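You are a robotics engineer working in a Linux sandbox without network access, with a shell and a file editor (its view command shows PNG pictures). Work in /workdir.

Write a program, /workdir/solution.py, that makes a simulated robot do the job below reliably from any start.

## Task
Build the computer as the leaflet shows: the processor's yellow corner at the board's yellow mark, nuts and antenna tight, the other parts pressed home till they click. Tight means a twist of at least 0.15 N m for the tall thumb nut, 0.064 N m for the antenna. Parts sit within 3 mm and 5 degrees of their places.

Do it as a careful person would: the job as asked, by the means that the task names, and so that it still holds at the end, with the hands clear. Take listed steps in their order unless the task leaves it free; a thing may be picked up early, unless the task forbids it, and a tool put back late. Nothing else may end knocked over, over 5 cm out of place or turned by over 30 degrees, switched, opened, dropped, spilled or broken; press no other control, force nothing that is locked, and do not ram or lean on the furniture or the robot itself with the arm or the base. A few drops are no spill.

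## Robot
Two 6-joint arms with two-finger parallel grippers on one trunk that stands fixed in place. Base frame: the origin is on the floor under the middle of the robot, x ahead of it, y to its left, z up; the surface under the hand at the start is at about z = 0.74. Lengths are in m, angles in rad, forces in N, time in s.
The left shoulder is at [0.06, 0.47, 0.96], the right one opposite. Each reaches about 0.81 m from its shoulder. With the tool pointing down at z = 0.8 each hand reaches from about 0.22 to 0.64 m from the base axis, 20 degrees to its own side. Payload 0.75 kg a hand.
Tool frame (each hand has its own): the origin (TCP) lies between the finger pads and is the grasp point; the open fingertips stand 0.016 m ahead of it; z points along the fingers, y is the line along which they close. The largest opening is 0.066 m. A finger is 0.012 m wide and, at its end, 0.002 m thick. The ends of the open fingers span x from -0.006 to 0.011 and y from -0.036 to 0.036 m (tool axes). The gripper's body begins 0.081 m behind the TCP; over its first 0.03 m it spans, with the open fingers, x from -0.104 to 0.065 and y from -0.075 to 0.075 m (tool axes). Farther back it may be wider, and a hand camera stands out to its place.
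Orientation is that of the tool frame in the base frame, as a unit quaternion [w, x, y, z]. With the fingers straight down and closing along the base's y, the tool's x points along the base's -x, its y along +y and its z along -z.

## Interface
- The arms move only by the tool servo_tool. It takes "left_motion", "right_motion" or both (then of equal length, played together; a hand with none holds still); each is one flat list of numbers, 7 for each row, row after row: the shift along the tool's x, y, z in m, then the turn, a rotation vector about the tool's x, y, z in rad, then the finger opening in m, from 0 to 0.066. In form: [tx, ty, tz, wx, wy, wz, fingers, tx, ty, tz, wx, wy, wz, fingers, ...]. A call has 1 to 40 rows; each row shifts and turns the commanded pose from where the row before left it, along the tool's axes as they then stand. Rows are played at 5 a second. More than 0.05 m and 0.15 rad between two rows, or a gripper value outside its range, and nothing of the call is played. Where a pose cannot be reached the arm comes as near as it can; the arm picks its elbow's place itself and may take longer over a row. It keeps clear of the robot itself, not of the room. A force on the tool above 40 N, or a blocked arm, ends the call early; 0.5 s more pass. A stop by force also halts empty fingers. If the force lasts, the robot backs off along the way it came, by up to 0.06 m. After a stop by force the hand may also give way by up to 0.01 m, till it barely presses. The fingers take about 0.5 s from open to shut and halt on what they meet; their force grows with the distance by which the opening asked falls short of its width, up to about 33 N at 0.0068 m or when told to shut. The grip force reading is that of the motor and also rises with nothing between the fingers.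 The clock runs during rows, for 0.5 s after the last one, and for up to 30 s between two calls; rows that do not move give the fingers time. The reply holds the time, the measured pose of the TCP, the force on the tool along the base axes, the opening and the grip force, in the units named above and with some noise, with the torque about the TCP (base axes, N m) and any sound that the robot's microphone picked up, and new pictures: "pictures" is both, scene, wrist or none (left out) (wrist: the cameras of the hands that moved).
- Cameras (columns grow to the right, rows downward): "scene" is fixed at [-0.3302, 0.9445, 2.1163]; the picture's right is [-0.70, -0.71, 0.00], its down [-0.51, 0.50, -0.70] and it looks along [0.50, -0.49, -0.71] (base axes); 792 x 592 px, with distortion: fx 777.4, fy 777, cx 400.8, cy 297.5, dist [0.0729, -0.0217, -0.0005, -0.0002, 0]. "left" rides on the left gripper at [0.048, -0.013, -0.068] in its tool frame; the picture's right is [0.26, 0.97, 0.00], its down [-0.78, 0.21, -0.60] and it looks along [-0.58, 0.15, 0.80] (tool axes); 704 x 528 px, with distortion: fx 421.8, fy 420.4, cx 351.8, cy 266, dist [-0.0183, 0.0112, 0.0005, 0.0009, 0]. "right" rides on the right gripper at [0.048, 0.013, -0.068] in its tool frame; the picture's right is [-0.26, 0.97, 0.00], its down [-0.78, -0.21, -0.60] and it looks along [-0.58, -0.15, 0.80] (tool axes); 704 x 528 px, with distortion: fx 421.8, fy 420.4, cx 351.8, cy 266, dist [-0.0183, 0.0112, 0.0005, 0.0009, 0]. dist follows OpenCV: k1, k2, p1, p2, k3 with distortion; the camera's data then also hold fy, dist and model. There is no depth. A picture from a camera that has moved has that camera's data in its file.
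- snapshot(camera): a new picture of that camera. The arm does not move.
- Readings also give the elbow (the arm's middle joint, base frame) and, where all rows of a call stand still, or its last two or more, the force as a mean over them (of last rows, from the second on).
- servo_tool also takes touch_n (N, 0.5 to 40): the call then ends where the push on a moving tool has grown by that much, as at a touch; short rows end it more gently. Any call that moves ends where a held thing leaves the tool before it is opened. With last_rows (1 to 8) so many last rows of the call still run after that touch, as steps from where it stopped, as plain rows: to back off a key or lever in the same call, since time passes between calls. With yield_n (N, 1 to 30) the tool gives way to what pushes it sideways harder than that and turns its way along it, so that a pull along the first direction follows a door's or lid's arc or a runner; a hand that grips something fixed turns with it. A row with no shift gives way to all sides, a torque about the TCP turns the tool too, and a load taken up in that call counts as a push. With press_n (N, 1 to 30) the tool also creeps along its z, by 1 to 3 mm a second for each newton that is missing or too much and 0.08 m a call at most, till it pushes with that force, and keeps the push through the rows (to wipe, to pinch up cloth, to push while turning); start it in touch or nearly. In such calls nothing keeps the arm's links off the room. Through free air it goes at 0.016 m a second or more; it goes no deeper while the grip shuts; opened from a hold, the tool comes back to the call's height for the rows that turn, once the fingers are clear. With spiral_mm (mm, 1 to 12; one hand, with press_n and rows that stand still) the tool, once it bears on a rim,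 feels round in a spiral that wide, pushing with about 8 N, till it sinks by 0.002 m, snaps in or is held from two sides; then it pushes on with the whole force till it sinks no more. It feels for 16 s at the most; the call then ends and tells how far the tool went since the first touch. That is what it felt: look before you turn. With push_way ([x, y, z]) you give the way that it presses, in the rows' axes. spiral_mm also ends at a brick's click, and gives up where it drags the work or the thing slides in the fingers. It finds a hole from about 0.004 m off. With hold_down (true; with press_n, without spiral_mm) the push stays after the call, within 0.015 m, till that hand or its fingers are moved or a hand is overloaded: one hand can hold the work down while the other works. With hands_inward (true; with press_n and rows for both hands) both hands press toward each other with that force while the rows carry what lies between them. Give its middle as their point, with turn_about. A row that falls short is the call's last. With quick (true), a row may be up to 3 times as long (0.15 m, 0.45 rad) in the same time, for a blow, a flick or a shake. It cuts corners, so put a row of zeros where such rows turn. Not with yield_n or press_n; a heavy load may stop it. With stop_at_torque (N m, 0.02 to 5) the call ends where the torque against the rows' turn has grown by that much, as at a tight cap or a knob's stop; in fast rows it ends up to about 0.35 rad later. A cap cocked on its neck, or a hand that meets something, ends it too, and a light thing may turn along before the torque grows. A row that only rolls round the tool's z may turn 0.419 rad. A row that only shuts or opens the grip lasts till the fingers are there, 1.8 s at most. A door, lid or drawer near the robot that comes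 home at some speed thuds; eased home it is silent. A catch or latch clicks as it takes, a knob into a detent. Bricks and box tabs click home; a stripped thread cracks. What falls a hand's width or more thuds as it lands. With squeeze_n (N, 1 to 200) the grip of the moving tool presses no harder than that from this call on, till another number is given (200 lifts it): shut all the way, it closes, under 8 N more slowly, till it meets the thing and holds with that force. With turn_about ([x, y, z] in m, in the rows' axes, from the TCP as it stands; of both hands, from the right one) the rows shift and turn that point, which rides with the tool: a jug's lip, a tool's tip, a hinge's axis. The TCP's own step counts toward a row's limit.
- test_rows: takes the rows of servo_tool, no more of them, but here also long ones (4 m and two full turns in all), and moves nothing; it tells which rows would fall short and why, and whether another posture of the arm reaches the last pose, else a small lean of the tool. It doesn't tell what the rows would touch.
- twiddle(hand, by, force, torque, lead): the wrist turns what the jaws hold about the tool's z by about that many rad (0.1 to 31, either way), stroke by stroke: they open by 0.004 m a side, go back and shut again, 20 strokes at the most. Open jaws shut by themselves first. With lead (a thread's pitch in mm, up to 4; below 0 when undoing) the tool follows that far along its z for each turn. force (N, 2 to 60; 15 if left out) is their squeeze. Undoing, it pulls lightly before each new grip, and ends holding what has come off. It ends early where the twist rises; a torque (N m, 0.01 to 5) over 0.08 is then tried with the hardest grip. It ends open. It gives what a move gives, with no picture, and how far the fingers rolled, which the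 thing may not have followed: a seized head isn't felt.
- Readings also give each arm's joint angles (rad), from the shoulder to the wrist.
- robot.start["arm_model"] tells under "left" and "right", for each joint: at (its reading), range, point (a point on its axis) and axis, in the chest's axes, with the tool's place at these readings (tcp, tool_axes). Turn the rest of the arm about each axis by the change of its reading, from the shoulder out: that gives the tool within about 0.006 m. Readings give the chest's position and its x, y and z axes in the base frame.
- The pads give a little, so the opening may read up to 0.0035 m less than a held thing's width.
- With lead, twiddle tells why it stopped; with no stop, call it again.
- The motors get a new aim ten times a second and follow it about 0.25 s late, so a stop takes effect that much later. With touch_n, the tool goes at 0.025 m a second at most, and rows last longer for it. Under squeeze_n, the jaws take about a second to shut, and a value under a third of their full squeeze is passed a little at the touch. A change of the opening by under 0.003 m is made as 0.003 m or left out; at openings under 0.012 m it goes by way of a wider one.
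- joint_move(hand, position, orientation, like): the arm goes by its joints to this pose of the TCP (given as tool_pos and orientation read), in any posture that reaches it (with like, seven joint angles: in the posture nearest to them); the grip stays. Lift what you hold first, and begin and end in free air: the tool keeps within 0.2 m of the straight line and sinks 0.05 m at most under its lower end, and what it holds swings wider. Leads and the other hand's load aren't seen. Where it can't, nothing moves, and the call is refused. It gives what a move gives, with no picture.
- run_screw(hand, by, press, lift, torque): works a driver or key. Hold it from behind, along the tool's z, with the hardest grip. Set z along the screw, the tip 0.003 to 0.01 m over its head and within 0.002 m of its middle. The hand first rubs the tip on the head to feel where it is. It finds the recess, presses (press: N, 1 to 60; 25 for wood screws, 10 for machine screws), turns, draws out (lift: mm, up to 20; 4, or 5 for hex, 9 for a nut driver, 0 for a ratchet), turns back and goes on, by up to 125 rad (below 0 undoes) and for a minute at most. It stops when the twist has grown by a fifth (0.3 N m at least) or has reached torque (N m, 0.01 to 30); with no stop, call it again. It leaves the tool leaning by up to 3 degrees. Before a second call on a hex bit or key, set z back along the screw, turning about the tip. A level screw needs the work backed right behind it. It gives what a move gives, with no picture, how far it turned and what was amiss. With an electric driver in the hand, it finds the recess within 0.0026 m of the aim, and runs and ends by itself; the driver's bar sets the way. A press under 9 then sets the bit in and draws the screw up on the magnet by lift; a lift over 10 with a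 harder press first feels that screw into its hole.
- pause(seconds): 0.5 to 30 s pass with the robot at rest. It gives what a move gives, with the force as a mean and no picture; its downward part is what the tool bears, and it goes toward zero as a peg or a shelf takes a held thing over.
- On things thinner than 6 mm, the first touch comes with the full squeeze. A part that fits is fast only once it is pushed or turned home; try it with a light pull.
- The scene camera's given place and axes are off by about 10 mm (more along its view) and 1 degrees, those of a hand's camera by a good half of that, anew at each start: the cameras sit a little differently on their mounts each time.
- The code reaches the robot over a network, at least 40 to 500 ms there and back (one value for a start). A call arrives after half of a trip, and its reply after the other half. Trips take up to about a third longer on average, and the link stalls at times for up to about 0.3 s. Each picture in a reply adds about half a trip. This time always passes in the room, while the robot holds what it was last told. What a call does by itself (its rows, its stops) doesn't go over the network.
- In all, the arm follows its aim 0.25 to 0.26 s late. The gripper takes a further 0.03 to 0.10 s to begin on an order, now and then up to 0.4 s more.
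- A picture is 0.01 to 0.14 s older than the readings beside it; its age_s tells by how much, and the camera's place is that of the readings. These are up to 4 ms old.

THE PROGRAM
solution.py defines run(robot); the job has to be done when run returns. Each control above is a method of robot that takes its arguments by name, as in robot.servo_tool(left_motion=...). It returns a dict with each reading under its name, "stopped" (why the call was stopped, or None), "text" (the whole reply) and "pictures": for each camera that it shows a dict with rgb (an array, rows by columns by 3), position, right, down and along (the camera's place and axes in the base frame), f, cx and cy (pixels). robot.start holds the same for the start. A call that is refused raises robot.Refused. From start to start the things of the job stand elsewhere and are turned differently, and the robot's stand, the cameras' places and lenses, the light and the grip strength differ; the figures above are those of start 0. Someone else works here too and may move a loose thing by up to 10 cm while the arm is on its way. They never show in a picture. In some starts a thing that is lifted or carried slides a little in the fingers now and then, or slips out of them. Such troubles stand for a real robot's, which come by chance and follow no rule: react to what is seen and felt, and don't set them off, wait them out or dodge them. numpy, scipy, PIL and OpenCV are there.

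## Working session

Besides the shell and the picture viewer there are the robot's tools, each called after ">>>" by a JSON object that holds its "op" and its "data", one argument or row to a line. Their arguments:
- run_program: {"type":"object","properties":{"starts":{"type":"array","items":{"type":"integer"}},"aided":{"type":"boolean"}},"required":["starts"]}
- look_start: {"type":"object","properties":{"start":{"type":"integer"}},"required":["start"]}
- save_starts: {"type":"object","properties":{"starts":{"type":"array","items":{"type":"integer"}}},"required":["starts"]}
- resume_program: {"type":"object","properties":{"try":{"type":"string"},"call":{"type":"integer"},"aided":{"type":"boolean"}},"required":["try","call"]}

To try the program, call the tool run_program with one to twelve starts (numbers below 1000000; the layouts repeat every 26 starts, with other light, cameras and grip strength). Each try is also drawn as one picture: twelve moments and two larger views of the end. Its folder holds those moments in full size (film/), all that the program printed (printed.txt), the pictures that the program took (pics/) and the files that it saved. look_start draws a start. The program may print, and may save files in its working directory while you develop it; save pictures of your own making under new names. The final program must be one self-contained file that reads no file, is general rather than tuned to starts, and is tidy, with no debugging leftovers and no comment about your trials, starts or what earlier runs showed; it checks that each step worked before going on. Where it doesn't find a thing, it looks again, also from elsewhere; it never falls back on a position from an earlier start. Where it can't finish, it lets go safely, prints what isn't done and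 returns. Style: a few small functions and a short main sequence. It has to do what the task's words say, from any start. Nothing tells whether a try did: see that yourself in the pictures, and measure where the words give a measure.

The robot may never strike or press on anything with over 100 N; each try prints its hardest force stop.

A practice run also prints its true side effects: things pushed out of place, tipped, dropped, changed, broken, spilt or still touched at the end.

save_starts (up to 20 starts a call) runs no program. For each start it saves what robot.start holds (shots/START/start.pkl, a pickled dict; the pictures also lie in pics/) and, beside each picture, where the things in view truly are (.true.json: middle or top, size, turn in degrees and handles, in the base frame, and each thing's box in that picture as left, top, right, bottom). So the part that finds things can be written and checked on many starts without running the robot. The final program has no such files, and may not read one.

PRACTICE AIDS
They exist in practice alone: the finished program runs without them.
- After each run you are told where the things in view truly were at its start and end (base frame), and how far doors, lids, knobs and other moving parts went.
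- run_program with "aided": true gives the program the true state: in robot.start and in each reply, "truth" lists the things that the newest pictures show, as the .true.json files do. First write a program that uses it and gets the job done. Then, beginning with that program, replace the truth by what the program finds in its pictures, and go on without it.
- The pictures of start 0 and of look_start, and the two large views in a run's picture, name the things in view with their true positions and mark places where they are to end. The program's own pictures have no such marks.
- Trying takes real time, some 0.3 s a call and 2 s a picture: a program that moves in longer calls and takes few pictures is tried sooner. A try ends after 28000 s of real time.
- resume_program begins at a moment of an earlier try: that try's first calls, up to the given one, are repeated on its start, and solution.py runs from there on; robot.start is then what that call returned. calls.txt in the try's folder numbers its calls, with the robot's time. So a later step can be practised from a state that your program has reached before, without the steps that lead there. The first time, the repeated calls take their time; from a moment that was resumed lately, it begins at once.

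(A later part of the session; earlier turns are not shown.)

```bash
cd /workdir && sed -n '/surveyed/,$p' runs/026_start32/say.txt | grep -v " fit \|travel\|drag\|watch\|^  File\|^    \|kept" | cut -c1-170 | sed 's/  */ /g' | head -190
```

```text
 . at grip [ 0.7 -0.8 0.2 0.3 0.2 0.2]
shut # 43 p [491. 28.3 780. ] lag [ 0. 4. -0. -0. 0. 4.] F [-7.3 6.5 3. ] gap 8.7
 . slid board [ 0.1 -1.1 -0. -0. -0. 0.3] from home [-183.1 -2.6 -0.5 -0. -0. -0.6]
 . ===== processor
 . plan [ -4.2 0. 22.6 0. -25. 0. ] 0.0 [-0.42 0.97 1.01 0.04 0.75 -0.13] [-1.03 0.76 1.42 0.5 0.83 -1.37]
 . at grip [ 0.2 1.2 0.9 -0.3 -0.2 -0.1]
shut # 68 p [648.9 217.2 777.1] lag [ 0. 4. -0. 1. 0. 1.] F [-2.8 1.6 4.2] gap 35.8
 . in hand 0.4983 [-1.7 1.5 2.7 -1.1 0.4 2.4] grip [-0.2 -1.7 4.1 0.1 -0.7 2.6]
 > 74 [ 4.3 1.3 35.8 0.1 -1.1 -0.1] [ 4.9 0.2 32.8 -1.4 -2.7 -0.4] [0.53 0.67] F [0. 1.2 2. ] true z 54 [ 4.5 1. -0.8] 4
 > 77 [-1.2 -1.8 7. -0.3 -0. 0. ] [-0.9 -2.2 7.7 -1.3 0. -1.5] [0.63 0.6 ] F [-6. 10.1 1.9] true z 29 [5. 1.7 0.1] 3
 > 82 [-0.3 0. 5.1 -0.1 0. 0.1] [-0.5 0.3 4.9 -0.5 -0. -0.3] [0.53 0.64] F [-2.2 3.9 1.6] true z 26 [5.3 1.9 0.3] 2
 > 86 [-0.5 -0.3 3.8 -0.2 -0.1 0.3] [ 0. -0.6 3.7 -0.6 -0.3 0.1] [0.59 0.65] F [-6.2 11.7 8.7] true z 26 [4.9 2. 0.1] 1
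 > 89 [-0.2 2.1 5.3 0.2 0.1 0.4] [-0. 2. 6.3 -0.2 0. -0.1] [0.6 0.68] F [-0.4 -0.5 -5.4] true z 28 [ 5.8 1.6 -0.2] 1
 > 95 [-0.8 0.3 4.1 -0.2 0.1 -0. ] [-0.3 0.2 3.9 -0.5 -0.1 -0.1] [0.56 0.62] F [-3.4 5.7 0.4] true z 26 [ 5.5 2. -0.6] 1
 > 102 [ 0.7 -0.8 3.9 -0.7 -0.1 0.4] [ 0.7 -0.7 3.5 -0.8 -0. 0.5] [0.66 0.64] F [-5.6 9.7 7.7] true z 26 [ 5.5 1.9 -1. ] 1
 ! 103 servo_tool {'press_n': 9, 'spiral_mm': 2.3333333333333335, 'push_way': [0.3998203973157454, -0.07641588411887078, 0.9134025741942107]} None ['the left tool went s
 > 105 [-0.9 -1.1 3.2 -1.4 -0.6 1.5] [-1.2 -1.4 3.7 -0.9 -1.1 1.6] [0.56 0.63] F [-3.5 10.6 10.7] true z 26 [5.6 2.6 0.2] 1
 > 108 [-2.7 -2. 3.9 -0.6 -0.3 0.5] [-3.5 -1.8 4. -0.4 0.1 0.4] [0.68 0.8 ] F [ 6.9 -11.3 -4.2] true z 26 [ 5.4 2.2 -0.6] 1
 > 114 [ 1. -0.6 6.3 -0.5 -0.2 0.2] [ 1.4 -0.9 6.7 -0.7 -0.7 0.1] [0.62 0.65] F [ 1.6 -2.7 -2.5] true z 29 [5.2 2.2 0.2] 1
 > 121 [ 0.6 0.7 2.4 -0. 0.1 0.2] [ 0.7 0.9 2.4 -0.7 -2. -0.9] [0.59 0.67] F [-1. 1.3 12.3] true z 25 [ 5.6 1.5 -0.1] 1
 ! 122 servo_tool {'press_n': 9, 'spiral_mm': 2.6666666666666665, 'push_way': [0.3884818212204785, -0.08220639019327453, 0.9177821004969594]} None ['the left tool went s
 > 124 [ 0.3 0.5 1.5 -2. -2. -2.9] [-0.2 0.7 1.3 -1.6 1.3 -1.1] [0.6 0.72] F [-10.7 10.5 11. ] true z 23 [ 5.8 1.3 -0.3] 3
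press 5 # 125 p [397.8 42.7 784.4] lag [-12. 37. -27. 11. 37. -29.] F [-12.6 12.7 14.9] gap 35.8
 > 127 [-0.2 0.6 1.4 -1.4 0.9 -1. ] [-0.3 0.6 1.4 -1.3 1.1 -0.9] [0.61 0.79] F [-13. 11.8 15.4] true z 23 [ 5.9 1.2 -0.1] 2
 > 132 [-0. 0.6 1. -2.5 1. -1.6] [-0.4 0. 0.5 -1.9 0.7 -0.4] [0.62 0.62] F [ 4.8 -7.1 -5.5] true z 23 [ 5. 0.7 -0. ] 0
 . ===== cooler
 . plan [ -1.1 0. 33.2 0. -15. 0. ] 0.0 [-0.26 0.82 1.29 0.03 0.8 -0.2 ] [-0.97 0.76 1.31 0.24 0.97 -1.11]
 . at grip [-0.1 -0.3 0.5 -0.2 0.5 0.3]
shut # 146 p [611.1 326.8 772. ] lag [-0. 5. -2. -1. 0. 5.] F [-6.1 0.5 2.6] gap 55.5
 . in hand 0.8194 [ 0.2 -0.1 -0.4 -0.3 -0.2 0.2] grip [-0.2 -0. 0.2 -0.2 0.6 0.2]
 > 152 [ 1.6 4.5 41.9 0.3 -1.2 -0.3] [ 0.9 4.7 41.2 0.6 -1.2 -0.2] [0.85 0.84] F [-0.7 1.8 1.6] true z 69 [ 6.3 2.2 -0.1] 1
 > 155 [-1.4 -0. 19.3 0.5 0.2 0.1] [-1.3 -0.5 19.5 0.5 0.3 0. ] [0.86 0.85] F [-5.9 8.7 0.3] true z 48 [5.7 1.9 0.1] 0
 > 161 [ 0.1 1.6 15.8 0.5 0.3 0.3] [ 0.4 1.5 15.4 0.6 0.2 0.4] [0.86 0.85] F [0. 1.7 1.6] true z 44 [5.9 2.1 0.1] 0
 > 166 [-0.2 -0.1 7.2 -0. 0.1 0.2] [-0.7 0.4 6.7 -0.2 0.2 0.3] [0.89 0.86] F [-0.3 -0.7 2.1] true z 35 [5.8 1.9 0.4] 1
press 5 # 167 p [399.2 46. 802. ] lag [-1. 17. 4. -3. -1. 6.] F [-8.4 12. 6.9] gap 55.5
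 > 169 [-0.6 -0.7 0.2 -0.2 0.2 0.5] [-0.7 -0.6 0.2 -0.3 0. 0.3] [0.84 0.87] F [-6.8 10.5 6. ] true z 29 [ 6.1 1.8 -0.2] 0
 > 174 [-0.4 -0.8 0.2 -0.3 -0.1 0.2] [-0.5 -0.8 0.2 -0.2 0. 0.3] [0.92 0.87] F [ 0.1 -0.3 -5.8] true z 29 [ 6.3 1.4 -0.1] 0
 . ===== thumb nut
 . plan [ -2.3 -3.9 45.3 7.9 -13.6 59.6] -120.0 [-0.25 0.54 1.8 0.34 0.79 -1.55] [-0.8 0.75 1.26 -0.11 0.9 0.29]
 . at grip [ 0. 0.2 0.2 -0.1 -0. 0.1]
shut # 188 p [493.9 407.6 784.4] lag [-1. 5. -1. 1. 1. 1.] F [-5.4 1.5 2.4] gap 19.8
 . in hand 0.6894 [ 0. 0.1 -0.2 0. 0.1 0. ] grip [ 0.2 0.1 -0. 0.2 -0. -0. ]
 > 194 [-4.3 -2.7 33.2 -0.5 1. -0.2] [-3.3 -2.1 33. -0.5 0.9 -0.3] [0.62 0.82] F [-5.4 5.3 2.3] true z 66 [ 5.1 1.4 -0.3] 1
 > 197 [ 2.6 2.6 18.3 0.6 -0.3 -0.1] [ 3.3 2.1 17.5 0.3 -0.5 -0.2] [0.62 0.84] F [ 1.5 -0.6 3.9] true z 51 [ 4.4 1.2 -0.8] 1
 > 203 [-0.7 0.4 13.1 -0.1 0.2 -0.1] [-0.4 0.8 13.6 -0. 0.3 -0. ] [0.62 0.84] F [-7.8 9.9 -0.4] true z 46 [5.1 1.2 0.3] 0
 > 210 [ 0.6 -0.4 5.9 -0.3 0.1 0.2] [ 0.5 -0.2 5.9 0. 0.1 0.1] [0.63 0.8 ] F [0.3 1.3 7.6] true z 39 [ 4.8 2.1 -0.4] 0
 . stroke 5.456 0.005 0.0195 ('true z 39',)
 . stroke 5.376 0.0042 0.0198 ('true z 38',)
 . stroke 5.379 0.0033 0.0199 ('true z 37',)
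 . stroke 5.383 0.0025 0.0196 ('true z 36',)
 . stroke 5.388 0.0016 0.0193 ('true z 35',)
 . stroke 5.374 0.0008 0.0197 ('true z 34',)
 . stroke 5.377 0.0 0.0199 ('true z 34',)
 ! 275 servo_tool {'stop_at_torque': 0.105} stopped in row 3 (left hand): the torque grew by the amount asked; the commanded pose is now the measured one []
 . stroke 0.348 0.0 0.0194 ('true z 33',)
 ! 283 servo_tool {'stop_at_torque': 0.105} stopped in row 3 (left hand): the torque grew by the amount asked; the commanded pose is now the measured one []
 . stroke 0.414 0.0 0.0195 ('true z 33',)
 . twists [0. 0.07 0.09 0.17 0.1 0.23 0.21 0.25 0.25 0.23 0.2 0.14] 0.0197
 > 298 [ 0. -0. 0. -0. 0. -0.] [ 0.8 -0.2 0.2 0. 0. 0. ] [0.62] F [ 1.3 -2. -6.1] true z 33 [ 4.3 1.2 -0.1] 0
 . ===== thumb nut
 . plan [ -4.6 0. 45.3 0. -15. 0. ] -30.0 [-0.09 0.85 1.19 -0. 0.86 -0.1 ] [-1. 0.59 1.57 0.15 0.78 -0.6 ]
 . at grip [ 1.3 0.7 1.2 -0.1 0.1 0.1]
shut # 310 p [640.4 415.9 783.1] lag [-0. 5. -1. 3. 0. 2.] F [-3.1 0.7 2.8] gap 19.2
 . in hand 0.7024 [ 0.2 -0.5 -0.3 -0.5 0. -0.2] grip [ 1.5 0.1 0.9 -0.5 0.1 -0. ]
 > 316 [ 4.2 4. 35.7 1.4 -0.9 -0.2] [ 4. 4.5 34.4 1.7 -0.8 0. ] [0.6 0.49] F [0.1 0.3 3. ] true z 67 [5.1 2.2 0.1] 1
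 > 319 [-0.1 -0.3 17.2 0.1 0.1 0.1] [-0.4 0.4 16.5 0. 0.2 0.2] [0.52 0.63] F [-0.5 -0.8 3.5] true z 49 [4.9 1.9 0.2] 0
 > 325 [-0.1 0.1 12.1 -0.1 -0.1 -0.4] [ 0.3 0.1 12.4 -0.2 -0.1 -0.3] [0.55 0.71] F [-5. 7.5 1.6] true z 45 [5. 1.5 0.1] 0
 > 332 [-0.5 -0.4 5.9 -0. 0.1 0.5] [-0.1 -0.2 5.6 0.1 0.2 0.4] [0.54 0.74] F [-3.2 5.7 6.7] true z 39 [ 5.4 2.3 -0.7] 0
 . stroke 5.228 0.0048 0.0195 ('true z 38',)
 . stroke 5.379 0.0039 0.0198 ('true z 38',)
 . stroke 5.374 0.0031 0.0199 ('true z 37',)
 . stroke 5.372 0.0022 0.0196 ('true z 36',)
 . stroke 5.383 0.0014 0.0195 ('true z 35',)
 . stroke 5.38 0.0005 0.0198 ('true z 35',)
 . stroke 5.381 0.0 0.0199 ('true z 34',)
 ! 386 servo_tool {'stop_at_torque': 0.105} stopped in row 4 (left hand): the torque grew by the amount asked; the commanded pose is now the measured one []
 . stroke 1.09 0.0 0.0196 ('true z 33',)
 ! 392 servo_tool {'stop_at_torque': 0.105} stopped in row 2 (left hand): the torque grew by the amount asked; the commanded pose is now the measured one []
 . stroke 0.068 0.0 0.0196 ('true z 33',)
 . twists [0. 0.18 0.33 0.31] 0.0196
 > 399 [ 0. 0. 0. -0. 0. 0.] [ 0.3 -0.5 0.9 0.2 0. 0. ] [0.78] F [ 0.5 -1.5 -6.1] true z 33 [5.5 0.8 0.6] 0
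 . ===== fan
 . plan [ -0. -0.5 22.8 -7.9 -7.9 -89.8] 90.0 [ 0.04 0.8 1.36 -0.08 0.84 0.26] [-0.93 0.75 1.24 0.13 1.08 -1.01]
 . at grip [ 1.1 -0.7 1. 0.1 0.1 -0.1]
shut # 412 p [600.4 480.3 760.8] lag [ 1. 5. -1. -5. 1. 9.] F [-3.7 0.2 2.8] gap 54.9
 . in hand 0.9195 [ 0.1 -0. -0. 0. -0.3 -0.2] grip [ 1.1 0.1 1. 0.3 0.1 -0.2]
 > 418 [ 2.2 -1.6 27.4 -0.9 -1.2 -0.5] [ 3.1 -1.7 25.9 -1. -1.4 -0.5] [0.64 0.82] F [-0.1 1.1 3.6] true z 82 [ 5.7 2.1 -0.5] 2
 > 421 [-0.4 0.2 5.6 -0.3 -0. 0. ] [-0.1 0.9 3.9 -0.2 0.3 0. ] [0.7 0.77] F [-0.9 0.7 2.8] true z 61 [ 5.4 2.1 -0.4] 0
 > 427 [ 0.1 0. 2.7 -0.2 0.5 -0. ] [ 0.1 0.2 2.9 -0.1 0.4 -0. ] [0.69 0.76] F [-6.4 7.5 0.6] true z 60 [ 5.1 2.5 -0.4] 0
 > 430 [0.2 0.3 0.9 0. 0.3 0.1] [-0.1 0.4 1.1 -0. 0.5 0.1] [0.63 0.63] F [-7.1 8.6 4.7] true z 58 [ 4.9 2.4 -0.2] 0
press 5 # 431 p [399.1 48.5 819. ] lag [-2. 21. -2. 0. 2. 5.] F [-6.9 9.4 5.7] gap 54.9
press 11 # 432 p [399.4 48.1 818.8] lag [ -1. 34. 4. -10. 3. 6.] F [ 1.2 -2.5 15.3] gap 54.9
press 17 # 433 p [399.2 47.7 818.9] lag [ -2. 47. 13. -15. -1. 8.] F [-5.3 8.7 17.9] gap 54.9
 ! 434 servo_tool {} None ['heard: snap']
press 22 # 434 p [399.3 48.1 818. ] lag [ -3. 59. 17. -18. 2. 8.] F [-0.1 1.9 25.5] gap 54.9
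 > 439 [-0.3 0.6 0.1 0.4 0.1 0.7] [-0.3 0.3 -0.3 -0. 0.2 0.7] [0.89 0.76] F [ 1.3 -2.9 -4.7] true z 57 [ 4.8 1.7 -0.7] 0
 . ===== white memory stick
 . plan [ 8. 0. 38.4 0. 15. 0. ] 180.0 [-0.4 0.67 1.56 -0.17 1.18 -0.41] [-1.04 0.92 1. 0.22 1.13 2. ]
 . at grip [-0.8 0. -0.9 -0.2 0.3 -0.4]
shut # 452 p [440. 278.2 783.3] lag [ 0. 5. -1. 1. -0. 0.] F [-1.2 1.3 4.5] gap 5.9
 . in hand 0.3813 [-2.9 -1.7 1.6 -2.5 5.6 0.7] grip [-0.2 -0.1 -0.3 -2.6 -5.3 0. ]
 > 458 [-1.9 0.4 36.5 -0.5 0.6 -0. ] [ 2.1 1.3 33.2 0.9 -5.6 -0.3] [0.74 0.75] F [-1.2 3. 2.4] true z 48 [ 4.2 2. -1.3] 6
 > 461 [-1.2 -0.5 10.7 -0.1 -0.2 0.2] [-1.5 -0.9 9.7 0.2 0.2 -0.2] [0.65 0.77] F [ 1.4 -1.7 2.9] true z 30 [ 3.6 2. -0.6] 1
 > 467 [ 0.7 -0.5 8.7 0.1 -0. -0.1] [ 0.8 -0.8 8.4 0.2 -0. -0.2] [0.66 0.74] F [-2. 3.4 1.2] true z 29 [ 4.2 1.5 -1. ] 1
 > 474 [ 0.1 -0.4 5.2 0.2 0.1 0.1] [-0.1 0.3 5.5 0.7 0.4 -0.1] [0.71 0.75] F [-7.6 12.6 7.6] true z 26 [ 4.2 1.8 -0.9] 1
press 5 # 475 p [388.1 -10.4 802.9] lag [ -1. 32. -8. -12. 7. 3.] F [-9. 15.1 10.8] gap 5.9
press 11 # 476 p [388.3 -10.7 801.6] lag [ -3. 42. 4. -19. 4. 1.] F [-0.2 2.4 16.3] gap 5.9
 ! 477 servo_tool {} None ['heard: snap']
press 17 # 477 p [388.3 -10.2 798.4] lag [ -5. 55. 4. -25. 12. 3.] F [ 4.3 -4. 18.7] gap 5.9
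 > 482 [-0.1 0.3 0.1 0.6 0. 0.2] [-0.1 -0.2 0.4 -0.1 -0.3 0.3] [0.82 0.97] F [ 1.6 -1.4 -5.6] true z 20 [ 4.2 2.5 -1. ] 1
 . ===== white memory stick
 . plan [ 3.6 0. 38.6 0. -0. 0. ] 0.0 [-0.3 0.45 1.95 -0.03 0.77 -0.38] [-0.81 0.71 1.39 -0.03 1.07 -0.81]
 . at grip [ 0.6 0. 0.2 0. -0.2 0.2]
shut # 490 p [426.8 353.1 781.9] lag [-0. 4. 1. 1. -1. 0.] F [-5.3 1.9 4.2] gap 5.9
 . in hand 0.6383 [-2.8 -1.3 5.4 -0.8 5. 0.8] grip [ 1.1 0.7 5.8 -0.8 -5.1 0.8]
 > 497 [ 2.3 0.9 31.8 0.4 0.1 0.1] [ 3.6 3.4 25.8 2.8 -4.7 -0.2] [0.46 0.71] F [-2.1 1.1 1.8] true z 40 [3.5 1.7 0.2] 5
 > 500 [ 0.5 0.7 12.5 0.1 -0.4 0.1] [ 1.8 1.5 11.1 0.3 -0.8 -0.3] [0.69 0.76] F [-4.5 4.3 2.6] true z 31 [ 5.3 2.3 -1.5] 1
 > 504 [ 0.1 -0.2 8.9 -0.2 -0.2 -0.1] [ 0.1 -0.2 9.4 -0.1 -0.2 -0.1] [0.69 0.76] F [-4.7 6.1 2.3] true z 29 [ 5.3 1.8 -0.2] 2
 > 511 [ 0. 0.9 4.9 0.1 -0.1 0.2] [ 0. 0.4 4.8 -0.5 -0.2 0.2] [0.67 0.74] F [-1.2 2.3 9.1] true z 25 [ 5.3 1.5 -0.8] 1
press 5 # 512 p [400.3 106.5 801.7] lag [-4. 23. 2. 7. -7. 3.] F [-10.9 11.8 11. ] gap 5.9
press 11 # 513 p [399.9 106.4 799.5] lag [-1. 32. 10. 1. -6. 8.] F [-1.5 4.3 14.4] gap 5.9
 ! 514 servo_tool {} None ['heard: snap']
press 17 # 514 p [400.1 106.3 798.1] lag [-1. 42. 13. 0. -3. 8.] F [-6.2 7.4 18.9] gap 5.9
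 > 519 [ 0. 0.4 -0.1 0.2 0. 0.5] [-0. 0.3 -0.5 -0.1 -0. 0.4] [0.98 0.98] F [ 1.4 -1.9 -6.2] true z 20 [ 5. 2. -1.] 1
 . ===== red memory stick
 . plan [ 9.4 0. 38. 0. 20. 0. ] 180.0 [-0.45 0.78 1.37 -0.22 1.33 -0.45] [-1.09 0.99 0.89 0.32 1.15 1.93]
 . at grip [-0.2 0. 0.6 0.1 0. -0.1]
shut # 534 p [442.7 241. 781.5] lag [ 1. 5. -1. -3. 0. 0.] F [-7.1 2. 2.5] gap 5.9
 . in hand 0.8239 [ 0.2 1.1 0.4 1.9 0.4 -0.1] grip [-0.1 0.1 1.1 1.8 -0.5 0.6]
 > 540 [-4.3 -2.3 35.8 -0.5 0.7 0.1] [-4. -4.4 33.6 -3.8 -0.1 0.6] [0.75 0.72] F [ 0. -0.5 2.6] true z 54 [ 4.9 2.3 -0.8] 3
 > 543 [ 0.1 -0.9 6.4 -0.8 -0. 0.2] [ 0.2 -0.9 6.2 -0.6 0.3 0.1] [0.73 0.61] F [ 8.7 -15.6 -3.6] true z 26 [ 5. 1.3 -1.2] 1
 > 549 [ 0.8 -0. 9.4 -0.5 -0.1 -0.1] [ 0.9 0.2 9.9 -0. -0.2 -0. ] [0.54 0.64] F [ 7.9 -14.5 -3.8] true z 30 [ 4.1 1.3 -1.5] 1
 > 555 [ 0.2 -0.1 5.4 0.2 -0.1 0.2] [ 0.1 -0.1 5.1 0.1 0. 0.2] [0.56 0.61] F [-9.3 16.9 7.4] true z 26 [ 4.9 1.4 -1.3] 0
press 5 # 556 p [388.7 -33.8 800.3] lag [ 0. 23. 6. -12. -9. 0.] F [-9. 18.6 9.4] gap 5.9
press 11 # 557 p [388.6 -33.4 798.9] lag [ -3. 39. 12. -23. -5. -2.] F [-7.1 14.1 14.4] gap 5.9
 ! 558 servo_tool {} None ['heard: snap']
press 17 # 558 p [388.8 -33.1 795.8] lag [ -5. 52. 13. -33. 5. 2.] F [ 1.8 0.5 18.8] gap 5.9
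 > 563 [ 0.5 -0.5 -0.8 0.2 -0.8 0.6] [ 0. 0.4 -0.4 1.4 0.1 0.3] [1. 0.96] F [ 1.1 -1.1 -5.9] true z 20 [ 4.9 1.3 -0.7] 1
 . ===== red memory stick
 . plan [ 3.6 0. 38.6 0. -0. 0. ] 0.0 [-0.39 0.48 1.89 -0.03 0.8 -0.47] [-0.78 0.66 1.48 -0.03 1.03 -0.77]
 . at grip [ 0.1 0.5 0.5 -0.2 -0.2 -0. ]
shut # 574 p [430.1 316.2 782. ] lag [-1. 2. 3. 3. -3. -3.] F [-6.3 1.7 1.6] gap 5.9
 . in hand 0.8014 [ 0.5 1.3 -0.2 2.1 0.2 -0.1] grip [ 0.1 0.1 0.5 2.1 -0.2 -0.1]
 > 580 [ 2. 1.2 31.8 0.5 -0.4 -0. ] [ 2.4 1.1 30.9 0.4 -0.5 -0.1] [0.7 0.78] F [-3.1 3.9 2.6] true z 51 [ 4.7 1.6 -1.8] 2
 > 583 [ 1.5 -0.8 14.4 -0. -0.3 0.1] [ 1.2 -0.4 13.5 0.1 -0.2 0.1] [0.71 0.9 ] F [0.4 0.9 3.5] true z 34 [ 4.6 2.1 -1.1] 2
 > 589 [ 0.8 -0.6 10.8 -0.2 -0.2 0.1] [ 1. -0.8 11.1 -0.2 -0.2 0.2] [0.7 0.91] F [-7.5 6.1 2. ] true z 31 [ 5. 1.9 -1.5] 2
 > 596 [ 0.5 1. 4.8 0.1 -0.1 0.2] [ 0. 0.7 4.9 -0.2 -0.1 0.2] [0.78 0.9 ] F [-5.3 6.2 9. ] true z 25 [ 5.7 1.4 -0.7] 2
press 5 # 597 p [400.3 129.5 801.1] lag [ 0. 26. -3. -2. -4. 10.] F [-6.7 8.6 12.3] gap 5.9
 ! 598 servo_tool {} None ['heard: snap']
press 11 # 598 p [400.4 129.6 797.9] lag [ 1. 32. 2. -4. -0. 10.] F [-3.1 3.4 15. ] gap 5.9
 > 603 [-0.2 0.8 0.4 0.2 -0.1 0.4] [-0.1 0.9 0.5 0.1 -0.1 0.5] [1. 0.98] F [ 2.3 -0.8 -6.9] true z 21 [ 5.4 1.5 -1.1] 1
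 . ===== drive
 . plan [ 2.1 0. 96.3 0. -5. 0. ] 0.0 [ 0.51 0.65 1.34 -0.02 1.06 0.22] [ 0.84 0.67 1.29 -0.07 1.12 0.89]
 . at grip [-0.2 0.1 0.4 -0.2 -0.4 0.2]
shut # 617 p [ 522.2 -221.4 839.3] lag [-0. 5. 0. 1. 2. 5.] F [2.7 1.3 6.8] gap 7.0
 . in hand 0.7254 [ 0.1 0.1 0.3 0. -0.2 0.1] grip [-0.4 -0. 1.2 0. -0.3 0.1]
 > 623 [ 2.8 -1.8 54.1 0.1 -0.8 0.2] [ 3.7 -0.9 53.4 0.1 -1. 0.4] [0.74 0.77] F [-3.5 -2.8 1.7] true z 64 [ 5. 1.5 -0.3] 1
 > 626 [ 1.2 2.8 29. 0.1 -0. 0.1] [-0. 2.5 28.3 -0. 0.5 -0. ] [0.64 0.84] F [-1.8 -2.1 2.9] true z 39 [ 4.6 0.8 -0.3] 0
 > 632 [ 0.7 0. 24.3 -0.4 0.2 -0.1] [ 1.1 0.1 24.3 -0.5 0.1 0.4] [0.68 0.83] F [-6.2 -6.8 -0.6] true z 35 [ 4.3 0.6 -1.3] 0
 > 639 [ 0. -0.4 18. -0. -0. 0.3] [-3.1 -0.6 16.9 0. 1. 0.1] [0.65 0.68] F [1.1 1.1 3.9] true z 29 [ 2. 0.2 -1.7] 0
 > 642 [-2.4 0.3 11.8 -0. 0.4 0.4] [ 0.9 0.4 11.8 0. -0.7 0.5] [0.64 0.68] F [0.1 0.7 3.5] true z 22 [ 4.6 0.2 -0.8] 1
 > 645 [-0.3 0. 7.7 0.1 -0.2 0.4] [-0.8 -0.4 7.5 0.2 0.1 0.2] [0.64 0.83] F [-3.6 -3.1 2.8] true z 18 [ 4.7 0.5 -0.1] 0
 > 648 [-0.8 -0.7 2.5 -0. 0.3 0.2] [-0.6 -0.2 2.3 0.2 0.1 0.2] [0.66 0.77] F [-3.7 -4.7 2. ] true z 13 [ 4.8 0.7 -0.3] 0
press 5 # 649 p [423. -88.9 846.7] lag [ 2. 21. -2. -2. 3. 6.] F [0.3 1.8 6.3] gap 7.0
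 ! 650 servo_tool {} None ['heard: snap']
press 11 # 650 p [423.3 -89.1 845.6] lag [ 3. 32. 4. 0. 3. 6.] F [ -5.8 -10. 8.1] gap 7.0
 > 655 [0.1 0.1 0.2 0.2 0.1 0.4] [-1.7 0.2 1.2 0.1 2.1 0.3] [0.65 0.77] F [ 0.1 1.2 -7. ] true z 11 [4.5 1.1 0.5] 0
 . ===== drive
 . plan [ 2.1 0. 96.3 0. -5. 0. ] 0.0 [ 0.41 0.63 1.38 -0.01 1.04 0.12] [ 0.8 0.59 1.43 -0.07 1.06 0.85]
 . at grip [0.2 0.5 1.1 0.1 0.3 0.1]
shut # 667 p [ 532.5 -269.1 839.2] lag [ 0. 5. -1. -3. 1. 11.] F [-5.9 -2.5 3.2] gap 7.0
 . in hand 0.6238 [ 0.2 -0.6 0.6 -0.4 -0.1 -0.2] grip [ 0.2 -0.1 1.7 -0.4 0.4 -0.1]
 > 673 [ 3.1 -1.3 49.8 -0.1 -0.8 0.4] [ 3.4 -1.2 49.5 0.2 -0.9 0.6] [0.65 0.82] F [ 0.1 -0.7 1.5] true z 60 [ 5. 0.5 -0.1] 1
 > 676 [ 2.7 2. 33.6 0.3 -0.6 -0.5] [ 0.8 1.7 32.3 0.4 -0.4 -0.2] [0.57 0.82] F [ 0.8 -1. 2.9] true z 43 [ 4.4 0.5 -0.3] 0
 > 682 [-0. -1.2 23.7 -0.3 0.3 -0.1] [ 1.6 -0.7 23.8 -0.4 -0.4 -0.1] [0.65 0.69] F [-2.7 -3.1 0.3] true z 34 [5.8 0.3 0.2] 0
 > 689 [ 1.1 -0.3 17.9 -0.1 -0.1 0.1] [ 1.1 -0.5 17.1 -0.2 0. -0.2] [0.59 0.66] F [-2.2 -1.6 1.4] true z 27 [ 5.3 0.3 -0.4] 1
 > 692 [ 1.3 -0.2 13.3 -0.1 -0.1 0.3] [-0.2 -0.5 12.5 -0. 0.5 0.1] [0.62 0.67] F [1.2 0.8 4.1] true z 23 [ 4.6 0.2 -0.1] 1
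 > 695 [ 0.8 -0.3 8. -0.1 0.1 0.4] [-0. -0.5 7.5 -0.1 0.3 0.3] [0.64 0.8 ] F [0.9 1.5 1.7] true z 18 [ 4.6 0.5 -0.1] 0
 > 698 [ 0.1 -0.2 3.2 -0.1 0.3 0.4] [-0.3 -0.3 2.4 -0.2 0.4 0.5] [0.64 0.83] F [0.3 0.1 3. ] true z 13 [ 4.4 0.5 -0.2] 0
press 5 # 699 p [ 422.9 -120.6 847. ] lag [ 3. -11. 4. -0. -1. 11.] F [5.9 5.8 0.5] gap 7.0
 ! 700 servo_tool {} None ['heard: snap']
press 11 # 700 p [ 422.4 -120.5 845.5] lag [ 2. 32. 6. 2. 2. 11.] F [-0.9 -1.5 10.4] gap 7.0
 > 705 [ 0.1 0.1 0.4 0. -0. 0.6] [ 0.2 -0.1 0.4 -0.1 -0.2 0.5] [0.73 0.73] F [ 1.3 0.9 -7. ] true z 11 [ 4.6 0.5 -0.2] 0
 . ===== flash stick
 . plan [ 0. 5.1 49.7 -3.9 3.9 89.9] 0.0 [ 0.76 0.52 1.77 -0.11 0.86 -1.26] [ 0.98 0.6 1.61 -0.06 1.01 -0.54]
 . at grip [-0.5 0.9 0.8 -0.6 0.1 -0. ]
shut # 721 p [ 381.9 -189.3 792.8] lag [ 1. 5. -2. -1. 2. 4.] F [-3. -3. 3.] gap 7.9
 . in hand 0.6489 [ 0.4 0.4 0. -0.2 -0.6 -0.3] grip [-0. -0. 0.9 -0.6 -0.2 -0.4]
 > 727 [ 3.8 2.2 42.7 0.3 -0.6 -0. ] [ 2.8 1.1 43.2 1. -0.2 -0.1] [0.65 0.39] F [-0.1 -0.8 3.5] true z 54 [4.1 1.1 0.1] 0
 > 730 [ 0.8 0.6 16.9 0.4 -0.2 -0.2] [ 0.7 0.9 15.6 1.4 -0.3 -0.4] [0.62 0.36] F [-1.2 -2.2 3.4] true z 26 [3.6 0.7 0.5] 0
```

```bash
cd /workdir && sed -n '/===== flash/,$p' runs/026_start32/say.txt | grep -v " fit \|travel\|watch\|^  File\|^    \|kept" | cut -c1-170 | sed 's/  */ /g' | tail -n +8 | head -70; ls -la --time-style=full-iso runs/026_*/log.pkl runs/026_*/f0000* | cut -c30-
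```

```text
 > 736 [ 1. 1.6 14.3 0.1 -0.1 -0.3] [ 0.7 1.5 14. 0. -0.1 -0.2] [0.58 0.43] F [-1.1 -1.1 3.6] true z 24 [ 4. 1. -0.1] 2
 > 743 [ 0.3 1.1 9.3 0.2 -0.1 0.4] [0.3 0.9 8.5 0.2 0.1 0.6] [0.6 0.5] F [0.3 1.3 7.3] true z 19 [4.5 1.5 0.4] 2
 > 746 [0.2 0.8 7.3 0.2 0. 0.2] [-0. 0.8 6.5 0.2 0. 0.1] [0.58 0.46] F [1.4 1.6 9.9] true z 17 [ 4.4 1.4 -0.6] 2
press 5 # 747 p [ 320.9 -101.1 803.7] lag [-0. 27. 5. 0. -8. 4.] F [ 0.6 0.4 13.5] gap 7.9
press 11 # 748 p [ 320.9 -101.1 802.6] lag [-0. 37. 7. 3. -7. 4.] F [-1. -0.7 18.8] gap 7.9
press 17 # 749 p [ 321. -101.4 801.8] lag [ 1. 47. 9. 4. -7. 10.] F [-3.2 -6.7 20.9] gap 7.9
 ! 750 servo_tool {} None ['heard: snap']
press 22 # 750 p [ 321. -101.4 798.5] lag [ 3. 50. 12. 5. -3. 6.] F [-1.5 -3.8 22.5] gap 7.9
 > 755 [0.2 0.9 0.2 0.3 0.2 0.3] [ 0.1 1.2 -0.4 0.2 0.6 -0.4] [0.75 0.4 ] F [-0.2 0.6 -7.4] true z 11 [ 4.9 1.5 -0.5] 2
 . ===== heat sink
 . plan [ 3.6 0. 22.6 0. -0. 0. ] 0.0 [ 0.28 0.61 1.73 -0. 0.79 0.34] [ 1.09 0.66 1.55 -0. 0.93 1.11]
 . at grip [ 0. 0.6 0.6 -0.1 -0.1 0. ]
shut # 768 p [ 484.4 -347.8 762.1] lag [ 1. 3. 2. -2. -5. 7.] F [-1.1 0.2 5.7] gap 21.2
 . in hand 0.7911 [ 0.8 -0.3 0.2 -1. -0. -0.2] grip [ 0.5 -0.1 0.8 -1. 0.1 -0.2]
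 > 774 [ 3.7 -1.6 30.8 -0. -1.3 0.2] [ 4.5 -1.9 30.9 -0.1 -1.5 0.3] [0.77 0.35] F [-0.5 -1.6 3. ] true z 50 [ 4.4 0.9 -0.2] 2
 > 777 [-0.2 -1.6 4.8 -0.4 0.1 -0.1] [-0.5 -1.7 4.5 -0.6 0.5 -0. ] [0.82 0.55] F [-2.8 -5.3 4.1] true z 24 [4.9 1.3 0.3] 1
 > 783 [-0.4 -1.5 3.3 -0.4 0.1 -0.2] [-0.3 -1.1 4.5 -0.3 0.2 -0.1] [0.81 0.52] F [ 1.8 3.8 -6.5] true z 24 [4.9 0.8 0.3] 1
 > 790 [-0.4 -0. 1.4 0.1 -0.1 0.3] [-0.7 0.1 1.3 0.2 -0.2 0.3] [0.8 0.63] F [ 0. -2.2 8.4] true z 21 [4.9 0.9 0.2] 1
press 5 # 791 p [280.8 -50.1 783. ] lag [-2. 20. -3. 1. 2. 1.] F [ -4.2 -10. 9.7] gap 21.2
press 11 # 792 p [281. -49.9 782.8] lag [-2. 32. 2. -0. 2. 3.] F [-2.3 -5.2 15.8] gap 21.2
 ! 793 servo_tool {} None ['heard: snap']
press 17 # 793 p [281.5 -50.2 781.9] lag [-1. 43. 6. -2. 2. 5.] F [-1.4 -2.5 17.1] gap 21.2
 > 798 [-0.2 0. 0.2 0.1 0. 0.4] [-0.2 0.1 0.3 -0.4 0.4 0.2] [0.84 0.89] F [ 1.1 3.4 -6.9] true z 20 [5.1 1.3 0.2] 0
 . ===== antenna
 . plan [-0. 0. 57.6 0. -0. 0. ] 60.0 [ 0.57 0.46 1.81 -0. 0.88 0.05] [ 1.07 0.43 1.84 -0. 0.88 0.05]
 . at grip [ 1. -0.2 0.6 0. -0.3 0.1]
shut # 813 p [ 415.7 -245.9 812.1] lag [ 0. 4. 1. -1. -4. 0.] F [-7.8 -4.8 1.7] gap 12.8
 . in hand 0.5076 [-0.7 0.1 0.5 -0.1 -0.5 0.1] grip [-0.1 -0.2 1. -0.1 0.4 0.1]
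 > 819 [ 2.5 -3.9 36.6 -0.6 -0.5 -0. ] [ 3.4 -3.1 35.9 -0.4 -0.6 0. ] [0.43 0.44] F [-1.1 -1.6 2.6] true z 57 [ 4.2 0.9 -0.6] 0
 > 822 [ 2.3 0.5 12.7 -0. -0.7 0. ] [ 1. 0.7 11.7 -0.4 -0.2 0. ] [0.45 0. ] F [ 0.5 -1.4 2.6] true z 33 [ 4.2 1.1 -0.8] 0
 > 826 [-0.2 -0. 9.2 -0. -0. -0.3] [-0.7 -0.4 8.9 -0.1 0. -0.4] [0.47 0. ] F [-0.1 -0.2 3.5] true z 30 [ 4.5 1.3 -0.6] 0
 > 833 [-0.1 -0.2 2.8 0.1 0. -0. ] [-0.2 -0. 3. -0.1 0.6 -0.1] [0.44 0.42] F [-3.2 -7.4 9.6] true z 24 [ 4.9 1.3 -0.5] 0
 . stroke 5.379 0.0022 0.0127 ('true z 24',)
 . stroke 5.391 0.0013 0.0128 ('true z 22',)
 . stroke 5.375 0.0004 0.0127 ('true z 22',)
 ! 864 servo_tool {'stop_at_torque': 0.0448} stopped in row 10 (right hand): the torque grew by the amount asked; the commanded pose is now the measured one []
 . stroke 3.009 0.0 0.0129 ('true z 21',)
 ! 871 servo_tool {'stop_at_torque': 0.0448} stopped in row 3 (right hand): the torque grew by the amount asked; the commanded pose is now the measured one []
 . stroke 0.888 0.0 0.0114 ('true z 21',)
 . twists [ 0. 0.01 0.03 0.02 -0.01 -0.01 0.17 -0.05 0.16] 0.01
 > 883 [ 0. -0. 0. 0. -0. -0.] [ 0.3 -0.2 0. -0.8 -0.1 0.1] [0.71] F [ 0.2 -0.3 -7.5] true z 21 [ 5.5 3. -0.5] 0
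 . ===== graphics card
 . move card rack 0.9631 [ -0. -9.4 49. 15.7 15.7 -89. ] 0.0 [ 0. 0. 0. 0. 0. -6.]
 . at grip [-0.3 -0.8 0.5 -0. 0. -0.3]
shut # 898 p [ 624.4 -315.7 793.4] lag [-0. 4. 1. -1. 0. 0.] F [-13.3 -2. 2.9] gap 7.1
drag # 899 p [ 626.7 -313.6 793. ] lag [ 4. -3. 11. -1. -1. 27.] F [ 4. -1.3 4.5] gap 7.3
 . slid card rack [ 3.9 0.4 -0.1 -0.1 0. 3.5] from home [ 3.9 -0. -0.1 -0.1 0. -2.5]
903 mishap I cannot reach the graphics card
 . move card rack 1.0094 [ -0. -9.4 49. 15.7 15.7 -89. ] 0.0 [ 0. 0. 0. 0. 0. -6.]
 . at grip [ 0.7 0.5 -0.8 0.3 0. 0.1]
shut # 920 p [ 629.7 -313.5 795.1] lag [ 1. 2. 4. 1. -3. 4.] F [-18.5 -2.7 2. ] gap 7.1
 . slid card rack [ 4.4 0.4 -0.1 -0.1 0. 3.6] from home [ 4.5 -0.1 -0.1 -0.1 0. -2.4]
924 mishap I cannot reach the graphics card
 . move card rack 1.0188 [ -0. -10.7 48.5 19.6 19.6 -88.4] 0.0 [ 0. 0. 0. 0. 0. -6.]
 . at grip [ 0. -0.3 0.3 -0.1 0.2 -0.1]
shut # 945 p [ 628.2 -315. 793.3] lag [-1. 4. 1. 1. -2. 2.] F [-13.9 -1.4 1.6] gap 7.1
 . slid card rack [ 5. 0. -0.1 -0.1 0. 3.9] from home [ 5. -0.5 -0.1 -0.1 0. -2.1]
949 mishap I cannot reach the graphics card
Traceback (most recent call last):
<run_path>.Failed: I cannot reach the graphics card

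548, in build
<run_path>.Failed: I cannot reach the graphics card

calls 949 pictures 238 clock 1649.5 cpu 83
893 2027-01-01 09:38:28.352234128 +0000 runs/026_start26/f0000_001_left.jpg
637 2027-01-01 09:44:04.690132803 +0000 runs/026_start26/log.pkl
616 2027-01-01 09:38:28.556994755 +0000 runs/026_start29/f0000_001_left.jpg
316 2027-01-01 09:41:34.199282407 +0000 runs/026_start29/log.pkl
007 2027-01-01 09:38:29.313168606 +0000 runs/026_start32/f0000_001_left.jpg
773 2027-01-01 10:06:17.106189002 +0000 runs/026_start32/log.pkl
836 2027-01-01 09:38:27.841904163 +0000 runs/026_start49/f0000_001_left.jpg
009 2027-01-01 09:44:04.790132807 +0000 runs/026_start49/log.pkl
```

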